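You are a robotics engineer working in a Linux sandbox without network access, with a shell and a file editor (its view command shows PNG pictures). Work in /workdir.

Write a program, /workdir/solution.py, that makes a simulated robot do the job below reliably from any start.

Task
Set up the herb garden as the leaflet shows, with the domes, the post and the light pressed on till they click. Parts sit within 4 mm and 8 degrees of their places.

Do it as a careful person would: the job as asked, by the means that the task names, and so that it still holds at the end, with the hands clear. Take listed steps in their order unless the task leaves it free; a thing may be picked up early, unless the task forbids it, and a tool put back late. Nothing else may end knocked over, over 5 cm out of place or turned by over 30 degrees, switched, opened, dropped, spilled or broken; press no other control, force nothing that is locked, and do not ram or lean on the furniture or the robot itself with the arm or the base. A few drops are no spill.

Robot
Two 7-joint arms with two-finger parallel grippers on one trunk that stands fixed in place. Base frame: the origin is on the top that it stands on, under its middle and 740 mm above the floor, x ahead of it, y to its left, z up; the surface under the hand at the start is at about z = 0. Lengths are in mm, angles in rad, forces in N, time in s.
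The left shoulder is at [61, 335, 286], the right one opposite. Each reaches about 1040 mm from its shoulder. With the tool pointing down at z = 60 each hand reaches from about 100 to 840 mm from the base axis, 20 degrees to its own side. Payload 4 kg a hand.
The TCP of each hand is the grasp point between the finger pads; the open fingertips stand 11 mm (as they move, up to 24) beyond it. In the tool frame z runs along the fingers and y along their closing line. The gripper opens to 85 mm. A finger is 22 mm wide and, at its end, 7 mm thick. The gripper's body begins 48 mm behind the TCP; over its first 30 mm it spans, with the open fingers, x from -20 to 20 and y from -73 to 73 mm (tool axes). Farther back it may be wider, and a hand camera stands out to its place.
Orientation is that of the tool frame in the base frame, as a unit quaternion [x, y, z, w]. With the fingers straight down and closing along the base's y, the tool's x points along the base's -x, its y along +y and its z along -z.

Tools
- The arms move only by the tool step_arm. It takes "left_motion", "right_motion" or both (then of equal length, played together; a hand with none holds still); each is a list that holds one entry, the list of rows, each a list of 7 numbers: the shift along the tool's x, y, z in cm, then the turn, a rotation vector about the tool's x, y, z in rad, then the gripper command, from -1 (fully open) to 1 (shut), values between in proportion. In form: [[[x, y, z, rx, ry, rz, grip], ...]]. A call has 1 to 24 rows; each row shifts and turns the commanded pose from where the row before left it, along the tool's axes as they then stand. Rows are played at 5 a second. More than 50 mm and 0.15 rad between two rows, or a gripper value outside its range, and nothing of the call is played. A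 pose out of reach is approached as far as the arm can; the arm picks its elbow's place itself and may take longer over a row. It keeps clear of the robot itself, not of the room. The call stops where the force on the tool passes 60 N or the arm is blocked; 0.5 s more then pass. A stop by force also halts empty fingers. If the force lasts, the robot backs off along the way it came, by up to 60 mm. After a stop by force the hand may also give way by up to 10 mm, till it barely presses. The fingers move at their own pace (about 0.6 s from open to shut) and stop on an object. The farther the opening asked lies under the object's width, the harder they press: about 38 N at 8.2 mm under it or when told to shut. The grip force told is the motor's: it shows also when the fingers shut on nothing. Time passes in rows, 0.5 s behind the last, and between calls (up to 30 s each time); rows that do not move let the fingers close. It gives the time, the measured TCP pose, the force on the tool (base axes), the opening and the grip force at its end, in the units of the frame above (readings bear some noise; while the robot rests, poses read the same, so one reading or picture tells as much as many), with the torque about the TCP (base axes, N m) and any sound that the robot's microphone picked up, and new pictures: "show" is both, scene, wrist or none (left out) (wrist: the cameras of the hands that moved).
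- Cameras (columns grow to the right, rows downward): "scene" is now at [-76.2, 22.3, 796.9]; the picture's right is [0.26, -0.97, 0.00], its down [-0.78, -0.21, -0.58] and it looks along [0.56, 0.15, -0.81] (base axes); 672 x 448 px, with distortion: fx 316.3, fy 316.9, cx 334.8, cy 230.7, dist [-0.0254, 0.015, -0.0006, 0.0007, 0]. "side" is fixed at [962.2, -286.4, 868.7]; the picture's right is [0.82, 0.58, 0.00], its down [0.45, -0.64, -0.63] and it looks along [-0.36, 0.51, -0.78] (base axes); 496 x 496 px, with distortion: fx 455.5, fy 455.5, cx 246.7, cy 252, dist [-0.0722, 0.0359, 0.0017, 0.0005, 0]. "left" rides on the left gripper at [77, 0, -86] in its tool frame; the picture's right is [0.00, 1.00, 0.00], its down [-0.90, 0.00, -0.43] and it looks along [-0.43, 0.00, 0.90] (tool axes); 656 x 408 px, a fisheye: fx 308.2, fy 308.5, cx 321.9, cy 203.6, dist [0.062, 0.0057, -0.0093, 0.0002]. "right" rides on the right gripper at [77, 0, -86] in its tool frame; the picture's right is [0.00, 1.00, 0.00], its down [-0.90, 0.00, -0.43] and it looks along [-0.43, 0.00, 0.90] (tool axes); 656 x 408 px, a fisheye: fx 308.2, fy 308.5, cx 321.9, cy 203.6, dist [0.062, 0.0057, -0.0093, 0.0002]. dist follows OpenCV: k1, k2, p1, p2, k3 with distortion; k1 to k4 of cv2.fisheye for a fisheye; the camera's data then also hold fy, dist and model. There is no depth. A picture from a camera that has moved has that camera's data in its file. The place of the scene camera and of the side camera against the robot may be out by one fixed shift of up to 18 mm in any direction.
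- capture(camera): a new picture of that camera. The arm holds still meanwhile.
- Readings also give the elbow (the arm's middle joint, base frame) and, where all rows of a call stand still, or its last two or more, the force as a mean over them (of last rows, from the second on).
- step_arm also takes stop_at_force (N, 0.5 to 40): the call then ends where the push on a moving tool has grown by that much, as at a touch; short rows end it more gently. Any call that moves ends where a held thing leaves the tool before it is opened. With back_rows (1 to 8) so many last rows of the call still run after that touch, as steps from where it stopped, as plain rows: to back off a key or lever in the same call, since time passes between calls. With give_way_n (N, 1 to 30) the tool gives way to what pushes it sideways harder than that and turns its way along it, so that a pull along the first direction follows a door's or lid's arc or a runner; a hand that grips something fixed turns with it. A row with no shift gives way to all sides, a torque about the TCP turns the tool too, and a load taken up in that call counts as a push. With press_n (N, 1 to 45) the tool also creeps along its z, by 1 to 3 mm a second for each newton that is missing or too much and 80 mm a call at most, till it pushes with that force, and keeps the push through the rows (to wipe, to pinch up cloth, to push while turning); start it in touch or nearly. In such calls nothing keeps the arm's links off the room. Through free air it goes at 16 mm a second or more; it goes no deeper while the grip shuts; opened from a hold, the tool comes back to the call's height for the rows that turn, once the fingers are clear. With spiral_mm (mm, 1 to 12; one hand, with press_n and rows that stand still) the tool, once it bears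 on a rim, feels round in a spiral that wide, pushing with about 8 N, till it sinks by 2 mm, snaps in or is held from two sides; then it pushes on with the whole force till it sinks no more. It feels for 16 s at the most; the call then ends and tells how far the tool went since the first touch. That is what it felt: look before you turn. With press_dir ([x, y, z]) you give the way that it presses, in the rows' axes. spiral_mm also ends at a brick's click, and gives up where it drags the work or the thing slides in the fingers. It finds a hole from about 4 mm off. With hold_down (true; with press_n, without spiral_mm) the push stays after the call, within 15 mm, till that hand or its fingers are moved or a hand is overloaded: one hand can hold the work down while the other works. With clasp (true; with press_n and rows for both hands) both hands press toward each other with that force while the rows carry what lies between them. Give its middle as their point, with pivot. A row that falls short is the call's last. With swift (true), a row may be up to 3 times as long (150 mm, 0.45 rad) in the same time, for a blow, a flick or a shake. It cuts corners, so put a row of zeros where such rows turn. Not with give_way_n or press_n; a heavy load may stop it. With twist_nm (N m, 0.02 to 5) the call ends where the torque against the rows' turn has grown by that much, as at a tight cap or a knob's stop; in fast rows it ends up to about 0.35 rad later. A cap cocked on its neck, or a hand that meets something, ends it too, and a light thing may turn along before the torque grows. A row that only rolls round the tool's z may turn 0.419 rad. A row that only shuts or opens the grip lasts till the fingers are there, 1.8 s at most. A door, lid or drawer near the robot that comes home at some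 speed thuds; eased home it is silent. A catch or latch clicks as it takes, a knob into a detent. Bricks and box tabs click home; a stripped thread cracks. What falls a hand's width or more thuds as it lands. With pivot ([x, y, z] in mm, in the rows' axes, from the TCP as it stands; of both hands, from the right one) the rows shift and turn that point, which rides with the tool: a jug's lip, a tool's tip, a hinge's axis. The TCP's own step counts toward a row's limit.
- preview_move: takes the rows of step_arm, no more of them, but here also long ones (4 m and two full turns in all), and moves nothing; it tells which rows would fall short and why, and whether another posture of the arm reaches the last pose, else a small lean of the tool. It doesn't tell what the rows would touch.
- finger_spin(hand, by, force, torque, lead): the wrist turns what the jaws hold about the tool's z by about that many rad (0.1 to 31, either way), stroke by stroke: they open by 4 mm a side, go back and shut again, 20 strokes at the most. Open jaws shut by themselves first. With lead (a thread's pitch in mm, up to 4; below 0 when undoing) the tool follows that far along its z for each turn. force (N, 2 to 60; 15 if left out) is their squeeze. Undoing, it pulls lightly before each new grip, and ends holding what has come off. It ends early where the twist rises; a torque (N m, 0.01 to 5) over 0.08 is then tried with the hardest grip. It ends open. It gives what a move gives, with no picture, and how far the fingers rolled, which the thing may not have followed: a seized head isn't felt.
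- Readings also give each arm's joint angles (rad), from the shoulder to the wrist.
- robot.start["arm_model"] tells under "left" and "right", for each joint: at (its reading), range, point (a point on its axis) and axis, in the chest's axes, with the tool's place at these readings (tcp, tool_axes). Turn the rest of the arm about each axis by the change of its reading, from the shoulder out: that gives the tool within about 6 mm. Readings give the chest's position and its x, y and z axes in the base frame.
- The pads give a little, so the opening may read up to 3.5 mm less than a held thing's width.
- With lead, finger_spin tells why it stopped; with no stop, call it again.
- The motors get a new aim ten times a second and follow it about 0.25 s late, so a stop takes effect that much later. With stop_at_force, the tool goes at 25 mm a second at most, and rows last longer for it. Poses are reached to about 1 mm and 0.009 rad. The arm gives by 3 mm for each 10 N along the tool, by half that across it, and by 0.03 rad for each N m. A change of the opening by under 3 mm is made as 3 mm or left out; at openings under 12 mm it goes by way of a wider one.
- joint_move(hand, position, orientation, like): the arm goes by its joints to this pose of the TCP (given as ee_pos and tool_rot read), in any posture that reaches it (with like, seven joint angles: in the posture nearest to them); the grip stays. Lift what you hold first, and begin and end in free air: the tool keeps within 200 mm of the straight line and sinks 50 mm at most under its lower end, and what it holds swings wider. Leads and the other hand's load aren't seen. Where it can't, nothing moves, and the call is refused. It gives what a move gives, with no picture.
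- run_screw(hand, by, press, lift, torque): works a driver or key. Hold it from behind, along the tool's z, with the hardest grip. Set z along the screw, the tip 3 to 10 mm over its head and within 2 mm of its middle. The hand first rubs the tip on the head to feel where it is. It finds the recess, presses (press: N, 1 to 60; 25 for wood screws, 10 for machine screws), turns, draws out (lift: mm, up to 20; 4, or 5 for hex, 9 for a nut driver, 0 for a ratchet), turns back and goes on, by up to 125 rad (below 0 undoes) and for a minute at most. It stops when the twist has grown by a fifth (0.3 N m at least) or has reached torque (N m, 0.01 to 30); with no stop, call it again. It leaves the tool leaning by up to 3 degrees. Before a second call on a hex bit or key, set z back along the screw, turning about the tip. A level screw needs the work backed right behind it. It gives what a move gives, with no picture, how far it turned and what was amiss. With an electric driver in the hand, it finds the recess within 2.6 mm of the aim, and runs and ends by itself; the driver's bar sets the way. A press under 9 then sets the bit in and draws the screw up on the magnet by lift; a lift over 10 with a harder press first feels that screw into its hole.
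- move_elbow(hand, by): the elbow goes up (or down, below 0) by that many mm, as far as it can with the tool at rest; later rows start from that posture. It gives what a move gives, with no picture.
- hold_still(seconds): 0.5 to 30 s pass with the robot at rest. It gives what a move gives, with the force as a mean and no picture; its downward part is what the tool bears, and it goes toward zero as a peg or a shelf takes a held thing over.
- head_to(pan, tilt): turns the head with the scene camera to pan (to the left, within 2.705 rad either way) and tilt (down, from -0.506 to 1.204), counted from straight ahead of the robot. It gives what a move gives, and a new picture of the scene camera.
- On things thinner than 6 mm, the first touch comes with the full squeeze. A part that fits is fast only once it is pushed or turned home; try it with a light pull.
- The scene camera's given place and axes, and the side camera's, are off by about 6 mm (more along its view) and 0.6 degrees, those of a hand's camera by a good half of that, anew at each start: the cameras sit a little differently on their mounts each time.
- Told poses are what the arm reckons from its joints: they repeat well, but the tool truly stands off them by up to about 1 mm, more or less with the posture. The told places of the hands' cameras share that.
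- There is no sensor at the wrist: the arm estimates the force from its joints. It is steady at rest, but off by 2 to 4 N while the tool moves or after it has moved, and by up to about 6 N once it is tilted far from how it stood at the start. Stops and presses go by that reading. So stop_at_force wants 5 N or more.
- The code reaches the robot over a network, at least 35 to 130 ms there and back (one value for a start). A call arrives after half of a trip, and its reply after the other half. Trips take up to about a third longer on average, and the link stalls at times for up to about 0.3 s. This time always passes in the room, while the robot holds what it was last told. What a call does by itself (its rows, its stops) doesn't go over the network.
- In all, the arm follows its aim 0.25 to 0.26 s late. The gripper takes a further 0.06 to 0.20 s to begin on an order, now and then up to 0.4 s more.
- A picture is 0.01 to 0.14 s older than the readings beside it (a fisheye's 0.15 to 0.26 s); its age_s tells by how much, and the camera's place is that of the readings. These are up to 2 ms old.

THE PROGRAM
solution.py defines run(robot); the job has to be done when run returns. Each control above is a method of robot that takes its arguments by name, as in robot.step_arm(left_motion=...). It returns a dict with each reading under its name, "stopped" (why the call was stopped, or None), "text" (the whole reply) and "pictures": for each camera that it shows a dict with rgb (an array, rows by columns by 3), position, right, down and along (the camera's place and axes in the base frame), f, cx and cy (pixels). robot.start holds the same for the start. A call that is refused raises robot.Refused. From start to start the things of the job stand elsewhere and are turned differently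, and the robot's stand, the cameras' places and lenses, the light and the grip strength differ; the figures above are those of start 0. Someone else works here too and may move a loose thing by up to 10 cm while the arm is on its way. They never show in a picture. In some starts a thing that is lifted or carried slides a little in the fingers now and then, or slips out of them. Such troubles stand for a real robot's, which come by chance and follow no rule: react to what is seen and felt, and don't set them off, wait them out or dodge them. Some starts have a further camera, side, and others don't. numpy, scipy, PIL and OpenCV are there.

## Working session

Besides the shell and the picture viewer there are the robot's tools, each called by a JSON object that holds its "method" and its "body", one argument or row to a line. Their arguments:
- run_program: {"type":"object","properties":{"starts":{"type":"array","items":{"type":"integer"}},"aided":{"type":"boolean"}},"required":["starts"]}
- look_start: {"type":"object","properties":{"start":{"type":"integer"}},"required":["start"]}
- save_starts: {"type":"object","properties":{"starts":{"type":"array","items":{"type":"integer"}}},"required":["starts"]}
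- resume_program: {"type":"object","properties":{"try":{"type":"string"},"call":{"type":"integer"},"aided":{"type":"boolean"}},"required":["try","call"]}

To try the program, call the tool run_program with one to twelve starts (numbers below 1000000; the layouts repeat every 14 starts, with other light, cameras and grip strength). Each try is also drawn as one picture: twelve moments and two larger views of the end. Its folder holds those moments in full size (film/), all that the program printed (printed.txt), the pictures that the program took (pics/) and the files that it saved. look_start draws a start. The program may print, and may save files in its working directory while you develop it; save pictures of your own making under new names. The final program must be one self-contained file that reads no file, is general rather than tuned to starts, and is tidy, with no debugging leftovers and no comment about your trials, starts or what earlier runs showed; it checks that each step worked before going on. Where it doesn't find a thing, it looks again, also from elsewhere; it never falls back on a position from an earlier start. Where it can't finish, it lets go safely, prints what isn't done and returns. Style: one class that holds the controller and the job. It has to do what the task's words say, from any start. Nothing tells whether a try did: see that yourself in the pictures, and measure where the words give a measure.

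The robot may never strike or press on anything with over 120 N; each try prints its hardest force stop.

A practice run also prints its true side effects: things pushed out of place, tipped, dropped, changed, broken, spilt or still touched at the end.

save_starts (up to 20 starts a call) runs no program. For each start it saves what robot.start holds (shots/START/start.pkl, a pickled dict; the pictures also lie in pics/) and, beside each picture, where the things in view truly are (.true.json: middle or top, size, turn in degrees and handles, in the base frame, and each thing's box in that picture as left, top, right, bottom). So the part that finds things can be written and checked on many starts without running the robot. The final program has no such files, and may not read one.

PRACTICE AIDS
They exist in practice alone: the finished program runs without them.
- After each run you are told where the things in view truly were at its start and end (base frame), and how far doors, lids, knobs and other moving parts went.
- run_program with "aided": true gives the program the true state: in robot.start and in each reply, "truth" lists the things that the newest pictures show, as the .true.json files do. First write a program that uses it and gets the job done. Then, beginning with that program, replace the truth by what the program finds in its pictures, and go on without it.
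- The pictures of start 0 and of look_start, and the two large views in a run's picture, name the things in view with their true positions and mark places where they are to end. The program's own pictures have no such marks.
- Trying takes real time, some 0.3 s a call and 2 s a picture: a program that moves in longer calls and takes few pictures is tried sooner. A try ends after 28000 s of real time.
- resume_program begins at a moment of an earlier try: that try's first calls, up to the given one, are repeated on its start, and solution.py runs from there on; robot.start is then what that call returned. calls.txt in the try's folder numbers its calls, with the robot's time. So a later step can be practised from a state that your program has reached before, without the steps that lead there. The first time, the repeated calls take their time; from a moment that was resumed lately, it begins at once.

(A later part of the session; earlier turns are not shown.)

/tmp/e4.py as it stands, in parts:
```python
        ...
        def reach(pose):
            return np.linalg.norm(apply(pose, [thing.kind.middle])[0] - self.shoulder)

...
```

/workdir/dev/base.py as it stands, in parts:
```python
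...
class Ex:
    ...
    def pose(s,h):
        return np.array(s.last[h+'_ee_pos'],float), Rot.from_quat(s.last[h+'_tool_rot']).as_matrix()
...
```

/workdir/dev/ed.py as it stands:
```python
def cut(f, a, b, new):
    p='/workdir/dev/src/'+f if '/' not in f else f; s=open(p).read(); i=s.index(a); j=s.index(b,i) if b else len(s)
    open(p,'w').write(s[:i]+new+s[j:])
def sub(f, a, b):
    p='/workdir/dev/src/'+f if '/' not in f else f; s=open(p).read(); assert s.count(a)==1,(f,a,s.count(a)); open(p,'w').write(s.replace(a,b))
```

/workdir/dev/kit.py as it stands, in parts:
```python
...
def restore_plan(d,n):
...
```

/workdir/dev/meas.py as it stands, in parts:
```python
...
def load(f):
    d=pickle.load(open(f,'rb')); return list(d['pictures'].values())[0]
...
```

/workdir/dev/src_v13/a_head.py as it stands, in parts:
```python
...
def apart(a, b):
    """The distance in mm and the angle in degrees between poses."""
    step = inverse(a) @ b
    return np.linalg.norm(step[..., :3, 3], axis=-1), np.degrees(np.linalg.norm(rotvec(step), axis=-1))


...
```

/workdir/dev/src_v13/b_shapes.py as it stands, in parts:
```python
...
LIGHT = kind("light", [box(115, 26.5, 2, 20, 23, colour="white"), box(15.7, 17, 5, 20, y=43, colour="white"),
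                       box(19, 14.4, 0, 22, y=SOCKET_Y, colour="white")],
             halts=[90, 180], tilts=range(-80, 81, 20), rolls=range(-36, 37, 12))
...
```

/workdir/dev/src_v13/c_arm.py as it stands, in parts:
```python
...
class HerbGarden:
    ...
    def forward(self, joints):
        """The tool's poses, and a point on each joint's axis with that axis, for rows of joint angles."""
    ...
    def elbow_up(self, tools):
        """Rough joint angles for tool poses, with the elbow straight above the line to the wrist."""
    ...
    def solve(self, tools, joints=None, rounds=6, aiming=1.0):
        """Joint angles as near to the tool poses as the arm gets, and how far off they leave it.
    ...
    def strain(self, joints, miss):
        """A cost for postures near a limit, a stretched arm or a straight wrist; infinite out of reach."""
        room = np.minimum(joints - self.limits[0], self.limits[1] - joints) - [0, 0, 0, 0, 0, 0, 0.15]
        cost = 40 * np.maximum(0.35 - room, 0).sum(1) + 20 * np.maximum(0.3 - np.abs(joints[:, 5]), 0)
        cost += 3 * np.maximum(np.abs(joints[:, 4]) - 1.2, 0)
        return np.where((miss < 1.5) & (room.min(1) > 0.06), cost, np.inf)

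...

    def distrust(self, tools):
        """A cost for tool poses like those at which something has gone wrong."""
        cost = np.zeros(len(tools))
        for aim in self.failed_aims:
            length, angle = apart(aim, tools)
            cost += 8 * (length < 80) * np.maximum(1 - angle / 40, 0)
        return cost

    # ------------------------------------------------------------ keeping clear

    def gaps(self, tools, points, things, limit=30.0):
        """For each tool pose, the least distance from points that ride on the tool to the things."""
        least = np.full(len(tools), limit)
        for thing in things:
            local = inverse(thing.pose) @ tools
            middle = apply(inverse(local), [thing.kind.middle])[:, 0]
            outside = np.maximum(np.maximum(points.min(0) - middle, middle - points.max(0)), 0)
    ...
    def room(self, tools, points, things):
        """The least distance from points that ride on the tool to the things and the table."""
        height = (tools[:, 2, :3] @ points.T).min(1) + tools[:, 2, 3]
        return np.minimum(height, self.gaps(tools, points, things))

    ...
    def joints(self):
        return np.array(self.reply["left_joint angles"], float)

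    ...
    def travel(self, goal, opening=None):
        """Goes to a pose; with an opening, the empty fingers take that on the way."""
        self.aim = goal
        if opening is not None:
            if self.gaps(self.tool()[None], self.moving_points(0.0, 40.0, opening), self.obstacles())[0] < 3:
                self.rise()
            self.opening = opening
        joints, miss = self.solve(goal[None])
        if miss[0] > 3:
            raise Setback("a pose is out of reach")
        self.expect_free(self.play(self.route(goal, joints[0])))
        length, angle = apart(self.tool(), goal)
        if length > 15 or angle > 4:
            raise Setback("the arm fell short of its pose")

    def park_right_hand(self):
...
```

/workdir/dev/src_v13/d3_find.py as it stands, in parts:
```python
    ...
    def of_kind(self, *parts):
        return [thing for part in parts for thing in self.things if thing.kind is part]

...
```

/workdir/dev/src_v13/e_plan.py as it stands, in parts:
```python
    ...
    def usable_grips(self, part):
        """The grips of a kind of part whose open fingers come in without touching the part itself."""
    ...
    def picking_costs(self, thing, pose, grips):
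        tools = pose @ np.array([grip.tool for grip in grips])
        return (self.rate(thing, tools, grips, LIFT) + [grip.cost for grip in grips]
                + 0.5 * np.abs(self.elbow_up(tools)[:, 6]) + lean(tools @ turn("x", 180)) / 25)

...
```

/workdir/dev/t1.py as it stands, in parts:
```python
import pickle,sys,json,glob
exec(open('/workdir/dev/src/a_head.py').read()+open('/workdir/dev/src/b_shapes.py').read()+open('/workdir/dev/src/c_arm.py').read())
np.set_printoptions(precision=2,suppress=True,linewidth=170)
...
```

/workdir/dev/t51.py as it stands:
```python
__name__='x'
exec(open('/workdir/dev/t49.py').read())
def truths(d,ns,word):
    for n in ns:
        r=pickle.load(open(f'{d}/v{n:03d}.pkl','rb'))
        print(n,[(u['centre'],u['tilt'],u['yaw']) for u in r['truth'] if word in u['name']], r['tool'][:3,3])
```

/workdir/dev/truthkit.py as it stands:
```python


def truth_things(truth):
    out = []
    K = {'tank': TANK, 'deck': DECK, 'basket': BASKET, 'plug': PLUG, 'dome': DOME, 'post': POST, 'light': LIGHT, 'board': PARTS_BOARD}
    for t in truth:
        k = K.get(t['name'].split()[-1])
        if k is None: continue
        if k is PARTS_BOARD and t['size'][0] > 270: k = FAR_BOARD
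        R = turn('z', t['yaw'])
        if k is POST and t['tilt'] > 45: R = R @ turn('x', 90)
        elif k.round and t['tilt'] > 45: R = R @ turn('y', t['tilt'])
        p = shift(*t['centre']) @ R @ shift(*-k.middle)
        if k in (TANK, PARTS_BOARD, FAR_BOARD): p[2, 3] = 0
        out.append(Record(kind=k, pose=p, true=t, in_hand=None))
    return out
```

View /workdir/runs/057_start140/film.png

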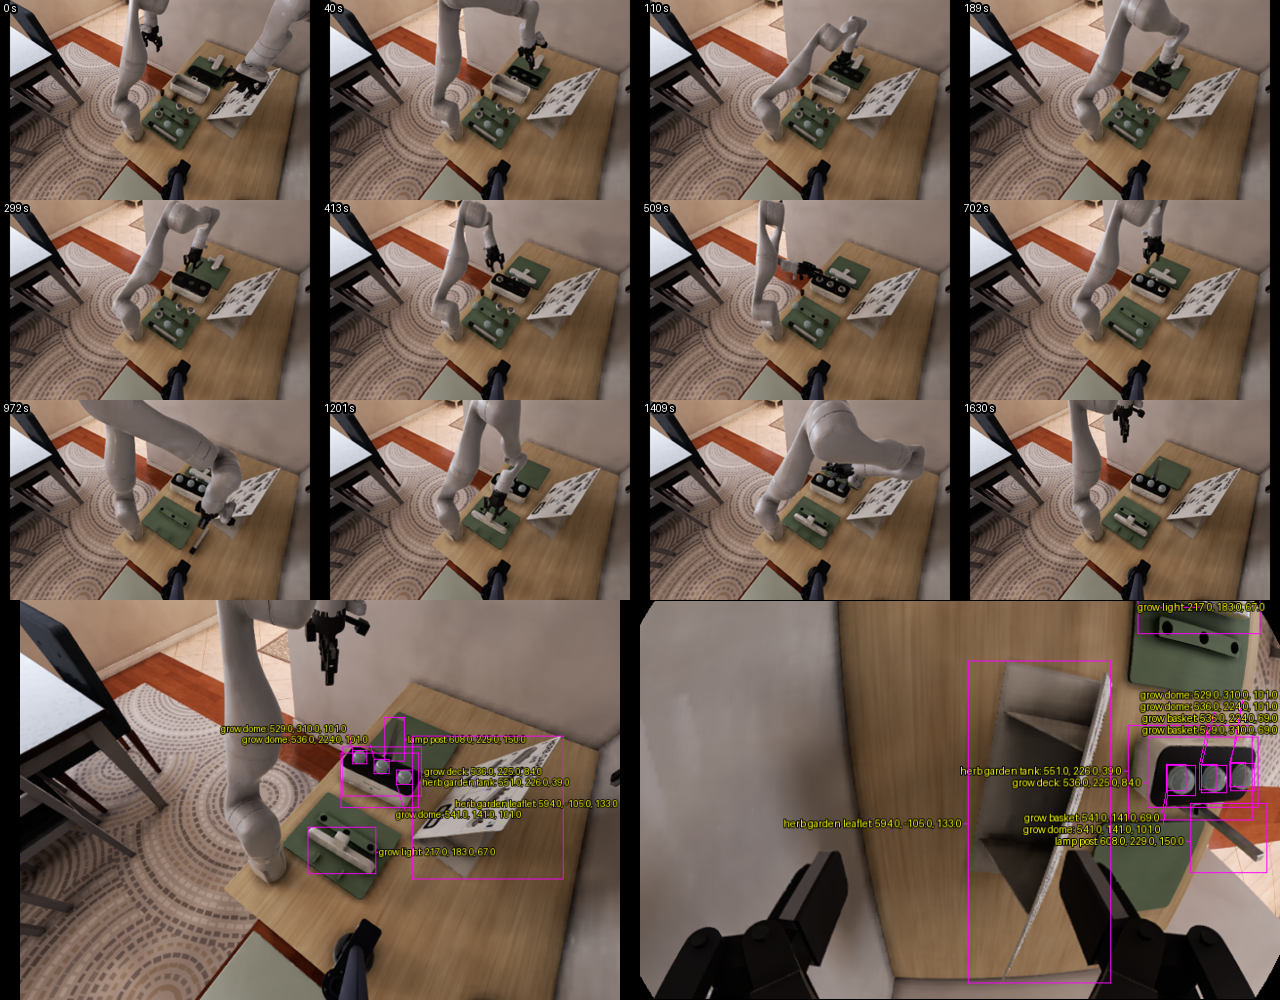

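```bash
cd /workdir && head -30 dev/t49.py; cat dev/kit.py | head -50
```

```text
exec(open('/workdir/dev/kit.py').read())
import re as _re, functools
def case(d,n,k=4):
    g=restore(d,n)[0]
    def V(n):
        r=pickle.load(open(f'{d}/v{n:03d}.pkl','rb')); return g.make_view(r['pictures']['left'],r['tool'],r['w']),r['truth']
    vs=[V(i) for i in range(n-k+1,n+1)]
    return g,[v for v,_ in vs],[t for _,T in vs for t in T if 'dome' in t['name']]
if __name__=='__main__':
  tg=HerbGarden.try_guess
  def try_guess(self,part,pose,views):
    r=list(tg(self,part,pose,views))
    for a,q in r:
        p=q.pose; te=self.teeters(part,p); self.level(q,views); b=self.agreement([q],views)[0]; l=lean(q.pose); c=centre(q); q.pose=p
        print('  %3.0f -> %.2f %s %s %3.0f | levelled %.2f %s %3.0f'%(lean(pose),a,te,centre(q),lean(p),b,c,l))
    return r
  HerbGarden.try_guess=try_guess
  for d,n in (('150',78),('151',82)):
    g,W,T=case('/workdir/runs/051_start'+d,n)
    t=[t for t in g.missing()][0]; print(d,[x.kind.name for x in g.missing()],t.fell)
    g.find(DOME,W,g.hulls(W),(0,10,82)); print('=>',centre(t),lean(t.pose),g.agreement([t],W))
    globals()['im'+d]=[overlay(g,v,[t],250,[t]) for v in W]
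  tile(im150+im151,4)
import time,pickle,sys,json,glob,os
_P=sorted(glob.glob('/workdir/dev/src/*.py'))
_src=''.join(open(f).read() for f in _P)+open('/workdir/dev/truthkit.py').read()
open('/tmp/_all.py','w').write(_src); exec(compile(_src,'/tmp/_all.py','exec'))
np.set_printoptions(precision=2,suppress=True,linewidth=170)
def new(st):
    st=dict(st); st['pictures']={'left':{'position':apply(motion(st['left_ee_pos'],Rotation.from_quat(st['left_tool_rot']).as_rotvec()),[CAMERA])[0]}}
    return HerbGarden(Record(start=st))
def loadrun(d,names):
    st=pickle.load(open(d+'/start.pkl','rb')) if os.path.exists(d+'/start.pkl') else pickle.load(open('/workdir/shots/3/start.pkl','rb'))
    g=new(st); g.views=[]; recs=[]
    for n in names:
        r=pickle.load(open(f'{d}/{n}.pkl','rb')); p=r['pictures']['left']
        if 'tool' in r: tool=r['tool']
        else:
            tool=np.eye(4); tool[:3,3]=r['pose'][0]; tool[:3,:3]=r['pose'][1]
        g.views.append(g.make_view(p,tool,r.get('w',85))); recs.append(r)
    return g,recs
def bgr(view): return (255*(np.clip(view.image[:,:,::-1]/255,0,1))**0.75).astype(np.uint8).copy()
STARTS=[28,29,30,31,32,33,34,35,39,40,41]
def survey(s,names=None,mount=True):
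    d=f'/workdir/runs/015_start{s}'
    g,recs=loadrun(d,names or [f's{i}' for i in range(13)])
    if mount:
        m=np.load(d+'/mount.npy'); g.mount=m if m.shape==(4,4) else motion(m[:3],np.radians(m[3:])); g.calibrated=True
    g.balance(g.views)
    for v in g.views: g.develop(v)
    seen=[]
    for r in [pickle.load(open(d+'/start.pkl','rb'))]+recs:
        for t in r['truth']:
            if not any(u['name']==t['name'] and np.linalg.norm(np.subtract(u['centre'],t['centre']))<15 for u in seen): seen.append(t)
    g.truth=truth_things(seen)
    return g

LAB={'wood':(90,160,210),'green':(40,140,40),'brown':(0,0,230),'blue':(255,160,0),'white':(255,255,255),'black':(120,0,120)}
def labels(v): return (sum(v.shares[k][...,None]*np.array(c) for k,c in LAB.items())*(.3+.7*v.clear[...,None])).astype(np.uint8)
def tile(ims,cols,out='/tmp/m.png'):
    ims=list(ims); H=max(i.shape[0] for i in ims); W=max(i.shape[1] for i in ims)
    ims=[np.pad(i,((0,H-i.shape[0]),(0,W-i.shape[1]),(0,0))) for i in ims]
    while len(ims)%cols: ims.append(np.zeros_like(ims[0]))
    cv2.imwrite(out,np.vstack([np.hstack(ims[i:i+cols]) for i in range(0,len(ims),cols)]))
def overlay(g,v,things,scale=1,crop=None,reach=2.5,found=True):
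    im=bgr(v); o=np.zeros(2)
    if crop is not None:
        P=np.vstack([project(v,apply(t.pose,t.kind.corners)) for t in crop]); lo=np.clip(P.min(0)-12,0,[640,390]).astype(int); hi=np.clip(P.max(0)+12,lo+8,[656,408]).astype(int)
        im=im[lo[1]:hi[1],lo[0]:hi[0]]; o=lo
        if scale>20: scale=scale/max(im.shape[:2])
    im=cv2.resize(im,None,fx=scale,fy=scale,interpolation=cv2.INTER_CUBIC)
    for t in things:
        f=g.match_edges(v,t,reach)
```

```bash
cd /workdir && sed -n 50,90p dev/kit.py; cat > /tmp/a.py <<'E'
exec(open('/workdir/dev/t51.py').read())
d='/workdir/runs/057_start140'
for nm in ('plan012','plan021'):
    g=restore_plan(d,int(nm[4:])) if 'restore_plan' in globals() else None
    g=g[0] if isinstance(g,tuple) else g
    L=g.of_kind(LIGHT)[0]
    grips=g.usable_grips(LIGHT); c=g.picking_costs(L,L.pose,grips)
    for i in np.argsort(c)[:25]:
        if not np.isfinite(c[i]): break
        T=L.pose@grips[i].tool; j,_=g.solve(T[None]); _,pts,_=g.forward(j)
        print(nm,round(c[i],1),grips[i].fits,grips[i].width,grips[i].hold[:3,3],'z',T[:3,2],'tcp',T[:3,3],'wrist',pts[0,5],'j',j[0])
print(g.links,g.shoulder)
E
python /tmp/a.py
```

```text
        f=g.match_edges(v,t,reach)
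        if not f: continue
        px=project(v,f.points); n=unit(project(v,f.points+.1*unit(f.pull))-px)
        for p,nn,of,st,ol in zip(px,n,f.offset,f.strength,f.outline):
            q=lambda p: tuple(np.round(((p-o+.5)*scale-.5)*16).astype(int))
            cv2.circle(im,q(p),16,(0,0,255) if ol else (255,0,255),-1,cv2.LINE_AA,4)
            if found and st>.15: cv2.line(im,q(p),q(p+of*nn),(0,255,255),1,cv2.LINE_AA,4)
    return im
def twist(m): return np.r_[m[:3,3],np.degrees(rotvec(m))]
def yaw(p): return np.degrees(np.arctan2(p[1,0],p[0,0]))
def centre(t): return apply(t.pose,[t.kind.middle])[0]
def restore(d,n):
    r=pickle.load(open(f'{d}/v{n:03d}.pkl','rb')); st=r['state']
    g=new(pickle.load(open(d+'/start.pkl','rb')))
    g.mount,g.gain,g.table,g.reply,g.calibrated=st['mount'],st['gain'],st['table'],st['reply'],True
    for t,u in zip(g.things,st['things']):
        for k in ('pose','last','in_hand','seated','clicked','fell'): setattr(t,k,u.get(k))
    if len(st['things'])<16: g.things[-1].pose=shift(570,-2,0)
    g.held=g.things[st['held']] if st['held'] is not None else None
    for s,i in zip(g.seats,st['seats']): s.thing=g.things[i] if i is not None else None
    g.grip=Record(**st['grip']) if st['grip'] else None; g.opening=st['opening']
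    g.as_gripped=inverse(between(g.grip.hold,g.grip.tool,[0,.5,1] if apart(g.grip.hold,g.grip.tool)[1]>1 else [0])) if g.grip else None
    g.biases=[st['bias']] if 'bias' in st else [r['pictures']['left']['position']-apply(r['tool'],[CAMERA])[0]]
    return g,g.make_view(r['pictures']['left'],g.tool(),r['w']),r
def restore_plan(d,n):
    st=pickle.load(open(f'{d}/plan{n:03d}.pkl','rb'))
    g=new(pickle.load(open(d+'/start.pkl','rb')))
    g.mount,g.gain,g.table,g.reply,g.calibrated=st['mount'],st['gain'],st['table'],st['reply'],True
    for t,u in zip(g.things,st['things']):
        for k in ('pose','last','in_hand','seated','clicked','fell'): setattr(t,k,u.get(k))
    if len(st['things'])<16: g.things[-1].pose=shift(570,-2,0)
    g.held=g.things[st['held']] if st['held'] is not None else None
    for s,i in zip(g.seats,st['seats']): s.thing=g.things[i] if i is not None else None
    g.grip=Record(**st['grip']) if st['grip'] else None; g.opening=st['opening']; g.biases=[st.get('bias',np.zeros(3))]
    return g
def from_pics(d,ns,g=None,w=50):
    "views out of a run's pics/"
    r=pickle.load(open('/workdir/runs/049_start146/v001.pkl','rb')); p=r['pictures']['left']
    cam=lambda p: motion(p['position'],rotvec(np.c_[p['right'],p['down'],p['along']]))
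    rel=inverse(cam(p))@r['tool']
    if g is None:
plan012 7.3 False 30.0 [-0.   61.56 -6.11] z [-0.78 -0.04 -0.63] tcp [230.37 193.16  98.38] wrist [470.98 204.56 292.71] j [ 0.3   0.8   0.01  1.92 -0.28  1.29 -0.14]
plan012 7.7 False 30.0 [-0.   64.54 -4.49] z [-0.66 -0.03 -0.75] tcp [228.8  193.09 101.39] wrist [432.05 202.79 334.6 ] j [ 0.33  0.66  0.01  2.04 -0.27  1.14 -0.17]
plan012 8.0 False 30.0 [-0.   66.07 -3.16] z [-0.57 -0.03 -0.82] tcp [227.5  193.03 102.94] wrist [405.28 201.56 356.14] j [ 0.36  0.58  0.01  2.11 -0.26  1.05 -0.19]
plan012 8.2 False 30.0 [-0.   67.17 -1.86] z [-0.5  -0.02 -0.87] tcp [226.22 192.97 104.07] wrist [381.29 200.46 371.81] j [ 0.38  0.51  0.01  2.17 -0.26  0.97 -0.22]
plan012 8.6 False 38.0 [-0.   88.5  -5.45] z [-0.78 -0.04 -0.63] tcp [230.22 193.17 125.33] wrist [470.83 204.57 319.66] j [ 0.3   0.74  0.01  1.92 -0.27  1.36 -0.16]
plan012 9.1 False 38.0 [-0.   91.38 -3.93] z [-0.66 -0.03 -0.75] tcp [228.75 193.11 128.23] wrist [432.   202.8  361.44] j [ 0.33  0.6   0.01  2.02 -0.26  1.22 -0.19]
plan012 9.4 False 38.0 [-0.   92.85 -2.67] z [-0.57 -0.03 -0.82] tcp [227.52 193.05 129.73] wrist [405.31 201.58 382.93] j [ 0.36  0.51  0.01  2.09 -0.25  1.13 -0.22]
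plan012 9.6 False 38.0 [-0.   93.91 -1.44] z [-0.5  -0.02 -0.87] tcp [226.31 192.99 130.81] wrist [381.38 200.49 398.56] j [ 0.38  0.44  0.01  2.14 -0.24  1.05 -0.25]
plan012 23.2 False 30.0 [-0.   46.   26.71] z [ 1.    0.05 -0.02] tcp [197.3  191.62  83.44] wrist [-111.81  177.17   89.27] j [ 2.4   1.44 -0.01  2.34  0.81  1.08  2.69]
plan012 27.2 False 30.0 [ 0.   67.17 23.86] z [ 0.45  0.38 -0.81] tcp [200.91 183.18 102.73] wrist [ 60.83  66.59 352.88] j [1.57 0.48 0.   2.44 0.7  0.79 1.01]
plan012 27.7 False 38.0 [ 0.   93.91 23.44] z [ 0.45  0.38 -0.81] tcp [201.82 183.55 129.52] wrist [ 61.75  66.97 379.69] j [1.56 0.38 0.   2.42 0.63 0.88 1.11]
plan012 27.7 False 30.0 [ 0.   66.07 25.16] z [ 0.53  0.36 -0.77] tcp [199.57 183.56 101.75] wrist [ 35.98  71.61 339.43] j [1.66 0.52 0.   2.46 0.76 0.8  0.86]
plan012 28.3 False 38.0 [ 0.   92.85 24.67] z [ 0.53  0.36 -0.77] tcp [200.55 183.92 128.58] wrist [ 36.97  71.98 366.28] j [1.66 0.43 0.   2.44 0.69 0.89 0.96]
plan012 29.0 False 38.0 [ 0.   91.38 25.93] z [ 0.61  0.34 -0.71] tcp [199.24 184.46 127.26] wrist [  9.1   79.2  347.62] j [1.77 0.49 0.   2.47 0.75 0.9  0.8 ]
plan021 7.2 False 30.0 [-0.   61.56 -6.11] z [-0.76 -0.03 -0.65] tcp [233.43 183.94  98.34] wrist [468.99 192.02 298.93] j [ 0.33  0.79  0.01  1.92 -0.28  1.29 -0.15]
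plan021 7.6 False 30.0 [-0.   64.54 -4.49] z [-0.64 -0.02 -0.77] tcp [231.78 183.89 101.31] wrist [428.95 190.75 339.78] j [ 0.36  0.65  0.01  2.03 -0.27  1.13 -0.18]
plan021 7.9 False 30.0 [-0.   66.07 -3.16] z [-0.55 -0.02 -0.83] tcp [230.44 183.85 102.83] wrist [401.62 189.87 360.61] j [ 0.39  0.57  0.01  2.1  -0.27  1.03 -0.21]
plan021 8.2 False 30.0 [-0.   67.17 -1.86] z [-0.48 -0.02 -0.88] tcp [229.13 183.8  103.92] wrist [377.21 189.08 375.65] j [ 0.42  0.5   0.01  2.16 -0.26  0.95 -0.24]
plan021 8.6 False 38.0 [-0.   88.5  -5.45] z [-0.76 -0.03 -0.65] tcp [232.57 183.94 125.28] wrist [468.13 192.02 325.87] j [ 0.33  0.72  0.    1.91 -0.28  1.35 -0.17]
plan021 9.0 False 38.0 [-0.   91.38 -3.93] z [-0.64 -0.02 -0.77] tcp [231.03 183.89 128.14] wrist [428.2  190.75 366.61] j [ 0.36  0.59  0.01  2.02 -0.27  1.2  -0.21]
plan021 9.3 False 38.0 [-0.   92.85 -2.67] z [-0.55 -0.02 -0.83] tcp [229.76 183.85 129.61] wrist [400.94 189.88 387.39] j [ 0.39  0.5   0.01  2.08 -0.26  1.11 -0.24]
plan021 9.5 False 38.0 [-0.   93.91 -1.44] z [-0.48 -0.02 -0.88] tcp [228.52 183.81 130.66] wrist [376.6  189.09 402.39] j [ 0.42  0.44  0.01  2.14 -0.25  1.04 -0.27]
plan021 21.9 False 30.0 [-0.   46.   26.71] z [1.   0.03 0.01] tcp [200.74 182.85  82.54] wrist [-108.58  172.53   80.24] j [ 2.38  1.46 -0.01  2.32  0.83  1.12  2.68]
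plan021 23.1 False 38.0 [-0.   73.5  25.84] z [1.   0.03 0.01] tcp [201.4  182.9  110.05] wrist [-107.92  172.6   107.76] j [ 2.38  1.39 -0.01  2.38  0.83  1.13  2.48]
plan021 23.2 True 38.0 [-0.   73.5  27.34] z [1.   0.03 0.01] tcp [199.91 182.85 110.04] wrist [-109.41  172.53  107.74] j [ 2.38  1.38 -0.01  2.38  0.82  1.13  2.7 ]
plan021 26.3 False 38.0 [-0.   73.5  25.84] z [1.   0.03 0.01] tcp [201.4  182.9  110.05] wrist [-107.91  172.58  107.75] j [ 2.38  1.39 -0.01  2.38  0.83  1.13  2.69]
plan021 26.5 False 30.0 [ 0.   67.17 23.86] z [ 0.48  0.37 -0.8 ] tcp [203.73 174.35 101.91] wrist [ 55.6   59.52 348.2 ] j [1.59 0.5  0.   2.42 0.72 0.8  0.98]
plan021 27.0 False 30.0 [ 0.   66.07 25.16] z [ 0.55  0.35 -0.75] tcp [202.43 174.76 100.89] wrist [ 31.17  64.88 334.11] j [1.68 0.55 0.   2.44 0.78 0.82 0.83]
plan021 27.0 False 38.0 [ 0.   93.91 23.44] z [ 0.48  0.37 -0.8 ] tcp [203.94 174.7  128.72] wrist [ 55.81  59.87 375.02] j [1.58 0.41 0.   2.4  0.66 0.89 1.07]
plan021 27.0 False 38.0 [-0.   73.5  25.84] z [1.   0.03 0.01] tcp [201.4  182.9  110.05] wrist [-107.92  172.62  107.76] j [ 2.38  1.39 -0.01  2.38  0.83  1.13  2.27]
plan021 27.3 False 30.0 [ 0.   64.54 26.49] z [ 0.64  0.33 -0.7 ] tcp [201.09 175.33  99.49] wrist [  3.83  72.51 314.68] j [1.78 0.62 0.   2.46 0.84 0.84 0.66]
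plan021 27.7 False 38.0 [ 0.   92.85 24.67] z [ 0.55  0.35 -0.75] tcp [202.7  175.09 127.74] wrist [ 31.46  65.22 360.97] j [1.68 0.45 0.   2.42 0.71 0.9  0.93]
plan021 28.3 False 38.0 [ 0.   91.38 25.93] z [ 0.64  0.33 -0.7 ] tcp [201.43 175.64 126.39] wrist [  4.19  72.82 341.59] j [1.78 0.52 0.   2.45 0.77 0.92 0.77]
[420.78 314.3  309.5 ] [ 59.92 335.4  285.9 ]
```

```bash
cd /workdir && cat > /tmp/a.py <<'E'
exec(open('/workdir/dev/t51.py').read())
import collections
out=[]
for d in sorted(glob.glob('/workdir/runs/0[345]*_start*')):
    fs=sorted(glob.glob(d+'/v*.pkl'))
    if len(fs)<20 or not os.path.exists(d+'/start.pkl'): continue
    try: g=new(pickle.load(open(d+'/start.pkl','rb')))
    except Exception as e: continue
    T=[];J=[]
    for f in fs:
        try: r=pickle.load(open(f,'rb'))
        except Exception: continue
        T.append(r['tool']); J.append(r['state']['reply']['left_joint angles'][0])
    j=g.elbow_up(np.array(T))[:,0]
    i=j.argmax(); print(os.path.basename(d),len(fs),'max j1 %.2f (real %.2f) v%d'%(j[i],J[i],i),T[i][:3,3].round(),'n>1.3:',(j>1.3).sum()) if j[i]>1.25 else None
    out.append(j[i])
print(len(out),np.percentile(out,[50,90,100]))
E
time python /tmp/a.py
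```

```text
030_start60 109 max j1 1.41 (real 0.96) v69 [163.   1. 233.] n>1.3: 1
030_start65 99 max j1 1.26 (real 0.93) v58 [154.  55. 121.] n>1.3: 0
030_start66 115 max j1 1.28 (real 1.62) v84 [396.  21. 142.] n>1.3: 0
031_start63 105 max j1 1.50 (real 1.42) v73 [135.  45.  83.] n>1.3: 3
031_start68 101 max j1 1.45 (real 1.06) v78 [158.  90.  92.] n>1.3: 4
031_start69 105 max j1 1.29 (real 1.07) v66 [192.   9.  83.] n>1.3: 0
031_start70 101 max j1 1.49 (real 1.28) v78 [143.  90.  92.] n>1.3: 1
032_start74 103 max j1 1.33 (real 1.05) v66 [184.  23.  83.] n>1.3: 3
032_start77 115 max j1 1.51 (real 1.21) v73 [133.  43.  83.] n>1.3: 4
032_start79 98 max j1 1.26 (real 1.19) v56 [155.  53.  98.] n>1.3: 0
033_start80 99 max j1 1.29 (real 1.04) v77 [153. 136.  89.] n>1.3: 0
033_start82 99 max j1 1.40 (real 1.00) v62 [156.  26.  84.] n>1.3: 3
033_start83 104 max j1 1.28 (real 1.07) v67 [192.   7.  82.] n>1.3: 0
034_start88 147 max j1 1.44 (real 1.36) v120 [106.  -1.  80.] n>1.3: 5
034_start91 119 max j1 1.36 (real 1.04) v87 [144.  41.  85.] n>1.3: 3
034_start94 99 max j1 1.27 (real 1.62) v82 [396.  19. 142.] n>1.3: 0
039_start0 54 max j1 1.81 (real 1.78) v53 [ 136. -118.  155.] n>1.3: 4
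039_start12 46 max j1 1.63 (real 1.77) v41 [228. -26.  71.] n>1.3: 3
040_start108 106 max j1 1.28 (real 0.91) v84 [150. 165.  89.] n>1.3: 0
040_start110 99 max j1 1.41 (real 0.98) v62 [155.  28.  82.] n>1.3: 3
040_start111 103 max j1 1.28 (real 1.07) v66 [193.   8.  83.] n>1.3: 0
046_start116 115 max j1 1.33 (real 1.08) v69 [181.  24.  84.] n>1.3: 3
046_start119 125 max j1 1.50 (real 1.14) v87 [137.  45.  83.] n>1.3: 3
047_start123 126 max j1 2.04 (real 1.54) v103 [ 99. 234. 368.] n>1.3: 2
047_start124 111 max j1 1.40 (real 0.98) v65 [153.  26.  84.] n>1.3: 3
047_start125 115 max j1 1.29 (real 1.12) v69 [191.   9.  83.] n>1.3: 0
047_start130 120 max j1 1.28 (real 1.09) v69 [190.  21.  83.] n>1.3: 0
048_start131 106 max j1 1.26 (real 0.99) v84 [160. 125.  86.] n>1.3: 0
048_start132 129 max j1 1.46 (real 1.29) v112 [391.  94. 186.] n>1.3: 1
048_start133 122 max j1 1.50 (real 1.23) v84 [135.  45.  84.] n>1.3: 3
048_start136 111 max j1 1.31 (real 1.50) v94 [401. -14. 167.] n>1.3: 2
048_start137 127 max j1 1.29 (real 1.48) v13 [207.  22. 184.] n>1.3: 0
048_start138 111 max j1 1.41 (real 1.28) v65 [153.  26.  81.] n>1.3: 3
049_start139 133 max j1 1.28 (real 1.14) v78 [191.   9.  83.] n>1.3: 0
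049_start144 120 max j1 1.33 (real 1.13) v69 [184.  22.  84.] n>1.3: 3
051_start147 166 max j1 1.51 (real 1.34) v84 [132.  46.  84.] n>1.3: 3
051_start150 164 max j1 1.27 (real 1.17) v107 [246.   1. 234.] n>1.3: 0
051_start152 115 max j1 1.41 (real 1.16) v65 [154.  27.  82.] n>1.3: 3
051_start153 152 max j1 1.28 (real 1.13) v69 [192.   7.  83.] n>1.3: 0
052_start140 168 max j1 1.62 (real 1.53) v72 [250. -33.  65.] n>1.3: 3
052_start143 171 max j1 1.64 (real 1.77) v59 [228. -12.  76.] n>1.3: 3
052_start144 181 max j1 1.33 (real 0.78) v135 [185.  20.  83.] n>1.3: 3
052_start145 145 max j1 1.56 (real 1.48) v58 [245.  37.  87.] n>1.3: 6
053_start132 159 max j1 1.35 (real 0.86) v137 [191.  -9. 320.] n>1.3: 1
053_start133 84 max j1 1.30 (real 1.67) v61 [208.  22. 184.] n>1.3: 0
053_start134 150 max j1 1.29 (real 1.32) v127 [208.  22. 184.] n>1.3: 0
053_start135 160 max j1 1.26 (real 0.98) v100 [166.  88.  90.] n>1.3: 0
053_start136 147 max j1 1.28 (real 1.78) v107 [399.  32. 140.] n>1.3: 0
053_start137 55 max j1 1.30 (real 1.51) v32 [208.  22. 184.] n>1.3: 0
055_start132 91 max j1 1.30 (real 1.53) v32 [207.  22. 184.] n>1.3: 0
055_start133 185 max j1 1.51 (real 1.22) v92 [135.  46.  82.] n>1.3: 3
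055_start137 230 max j1 1.37 (real 1.60) v47 [364.  50. 194.] n>1.3: 1
055_start138 423 max j1 1.88 (real 1.76) v165 [  99. -115.  155.] n>1.3: 7
055_start139 157 max j1 1.28 (real 0.97) v76 [192.   8.  83.] n>1.3: 0
055_start140 291 max j1 1.95 (real 1.77) v140 [142. -73. 108.] n>1.3: 9
057_start140 45 max j1 1.65 (real -0.68) v12 [177. 163. 148.] n>1.3: 4
058_start138 39 max j1 1.50 (real 1.24) v25 [164. -69. 301.] n>1.3: 2
110 [1.26 1.51 2.04]
real	0m40.298s
user	0m3.692s
sys	0m3.205s
```

```bash
cd /workdir && cat > /tmp/e.py <<'E'
exec(open('/workdir/dev/ed.py').read())
sub('c_arm.py' if False else 'c_arm.py', '''        """A cost for postures near a limit, a stretched arm or a straight wrist; infinite out of reach."""''',
'''        """A cost for postures near a limit or with a straight wrist; infinite out of reach or behind the head's mast."""''')
sub('c_arm.py','np.where((miss < 1.5) & (room.min(1) > 0.06), cost, np.inf)','np.where((miss < 1.5) & (room.min(1) > 0.06) & (joints[:, 0] < 2.0), cost, np.inf)')
cut('c_arm.py','    def distrust(self, tools):','    # ------------------------------------------------------------ keeping clear','''    def distrust(self, tools):
        """A cost for tool poses like those at which something has gone wrong; infinite where the arm can't get."""
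        def likeness(aims):
            offsets = (apart(aim, tools) for aim in aims)
            return sum(((length < 80) * np.maximum(1 - angle / 40, 0) for length, angle in offsets), np.zeros(len(tools)))

        return np.where(likeness(self.unreached) > 1.5, np.inf, 8 * likeness(self.failed_aims))

''')
sub('c_arm.py','''        if length > 15 or angle > 4:
''','''        if length > 15 or angle > 4:
            self.unreached.append(goal)
''')
E
grep -n "failed_aims" dev/src/*.py
```

```text
dev/src/c_arm.py:25:        self.failed_aims = []
dev/src/c_arm.py:119:        for aim in self.failed_aims:
dev/src/f_job.py:409:            self.failed_aims.append(self.aim)
```

```bash
cd /workdir && grep -c "fell short" runs/0[345]*/log.txt runs/0[345]*/printed.txt | grep -v ":0"; for f in $(grep -l "fell short" runs/0[45]*/log.txt | grep -v 057_); do echo == $f; grep -B2 -A3 "fell short" $f | cut -c1-200 | head -24; done
```

```text
runs/040_start110/log.txt:1
runs/047_start124/log.txt:2
runs/052_start140/log.txt:1
runs/055_start140/log.txt:1
runs/057_start140/log.txt:11
runs/040_start110/printed.txt:1
runs/047_start124/printed.txt:2
runs/052_start140/printed.txt:1
runs/055_start140/printed.txt:1
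runs/057_start140/printed.txt:7
== runs/040_start110/log.txt
 490.7   in hand v79 agree 0.70/67 w 22.0 [-0.1  0.1  0. ] [ 0.1 -0.5 -0.1] post at [171.9 204.5  67.1] tilt 90.6 yaw 0.1
 490.7 SETDOWN [281.3 -58.9   0. ] 124
Setback: the arm fell short of its pose
 502.1 SETDOWN [609.2 337.6   0. ] 59
 515.5   in hand v80 agree 0.82/67 w 22.0 [ 0.5 -1.9  0.3] [-6.1  1.   2.2] post at [609.1 338.7 145.9] tilt 1.0 yaw 51.8
 518.8   in hand v81 agree 0.83/67 w 22.0 [-0.   0.  -0.1] [ 0.   0.1 -0. ] post at [609.7 337.6 108. ] tilt 0.2 yaw 59.1
== runs/047_start124/log.txt
 556.0   in hand v91 agree 0.69/68 w 22.1 [0.1 0.4 0.4] [ 0.1 -0.7  0.3] post at [169.7 207.   68.8] tilt 91.0 yaw -0.3
 556.0 SETDOWN [281.3 -58.9   0. ] 124
Setback: the arm fell short of its pose
 568.4 SETDOWN [773.5 128.2  10. ] 119
Setback: the arm fell short of its pose
 576.0 SETDOWN [550.8 297.2   0. ] 3
 590.4   in hand v92 agree 0.83/67 w 22.1 [-0.1  0.2 -0.2] [-0.1  0.4 -0.1] post at [550.7 297.7 144.5] tilt 0.2 yaw 2.3
 594.1   in hand v93 agree 0.81/67 w 22.1 [-0.2  0.1 -0.2] [ 0.2  0.1 -0. ] post at [550.7 296.8 107. ] tilt 0.4 yaw 2.3
== runs/052_start140/log.txt
 829.3   in hand v108 agree 0.87/20 w 28.3 [-0.3 -0.1  0.2] [ 0.2 -0.2 -0.1] plug at [787.7 112.3  68. ] tilt 82.5 yaw -18.8 | err [ 0.9 -0.5  1. ] true tilt 82 yaw 152
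 829.3 INSERT plug 4 lean 60 head 93
Setback: the arm fell short of its pose
 840.1 INSERT plug 4 lean 60 head -102
 848.9   in hand v109 agree 0.86/20 w 28.3 [1.9 0.1 0.5] [-0.5 -0.3 -0.2] plug at [529.1 308.1 144.7] tilt 0.9 yaw -26.8 | err [ 0.2  0.3 -0.3] true tilt 1 yaw 102
 848.9   follow v109 True agree 0.65->0.71/201 moved [-0.8  2.  -0.1] 0.1 garden
== runs/055_start140/log.txt
1187.2 post top [606.7 229.9 248.4] -> [606.8 229.7 247.8] post at [606.7 230.  148.3] tilt 0.2 yaw -86.3 | err [ 0.8  0.1 -1.7] true tilt 0 yaw -86
1187.2 FETCH light at [829.3 177.9  20.4] tilt 1.3 yaw 48.0 | err [ 0.5 -1.  -0.7] true tilt 180 yaw -132 grip at [-0.  77.6 28.9] lean 11 head 138 w 38.0
Setback: the arm fell short of its pose
1199.2 choose 0.3s cost 19.1 
1217.5   follow v161 True agree 0.80->0.80/530 moved [ 0.1  0.2 -0.3] 0.0 tank at [549.2 226.8  37.3] tilt 0.1 yaw -86.3 | err [ 0.4 -0.1 -1.7] true tilt 0 yaw -87
1217.5 post top [606.8 229.7 247.8] -> [606.8 229.9 247.6] post at [606.7 230.1 148.1] tilt 0.1 yaw -86.5 | err [ 0.9  0.3 -1.9] true tilt 0 yaw -86
```

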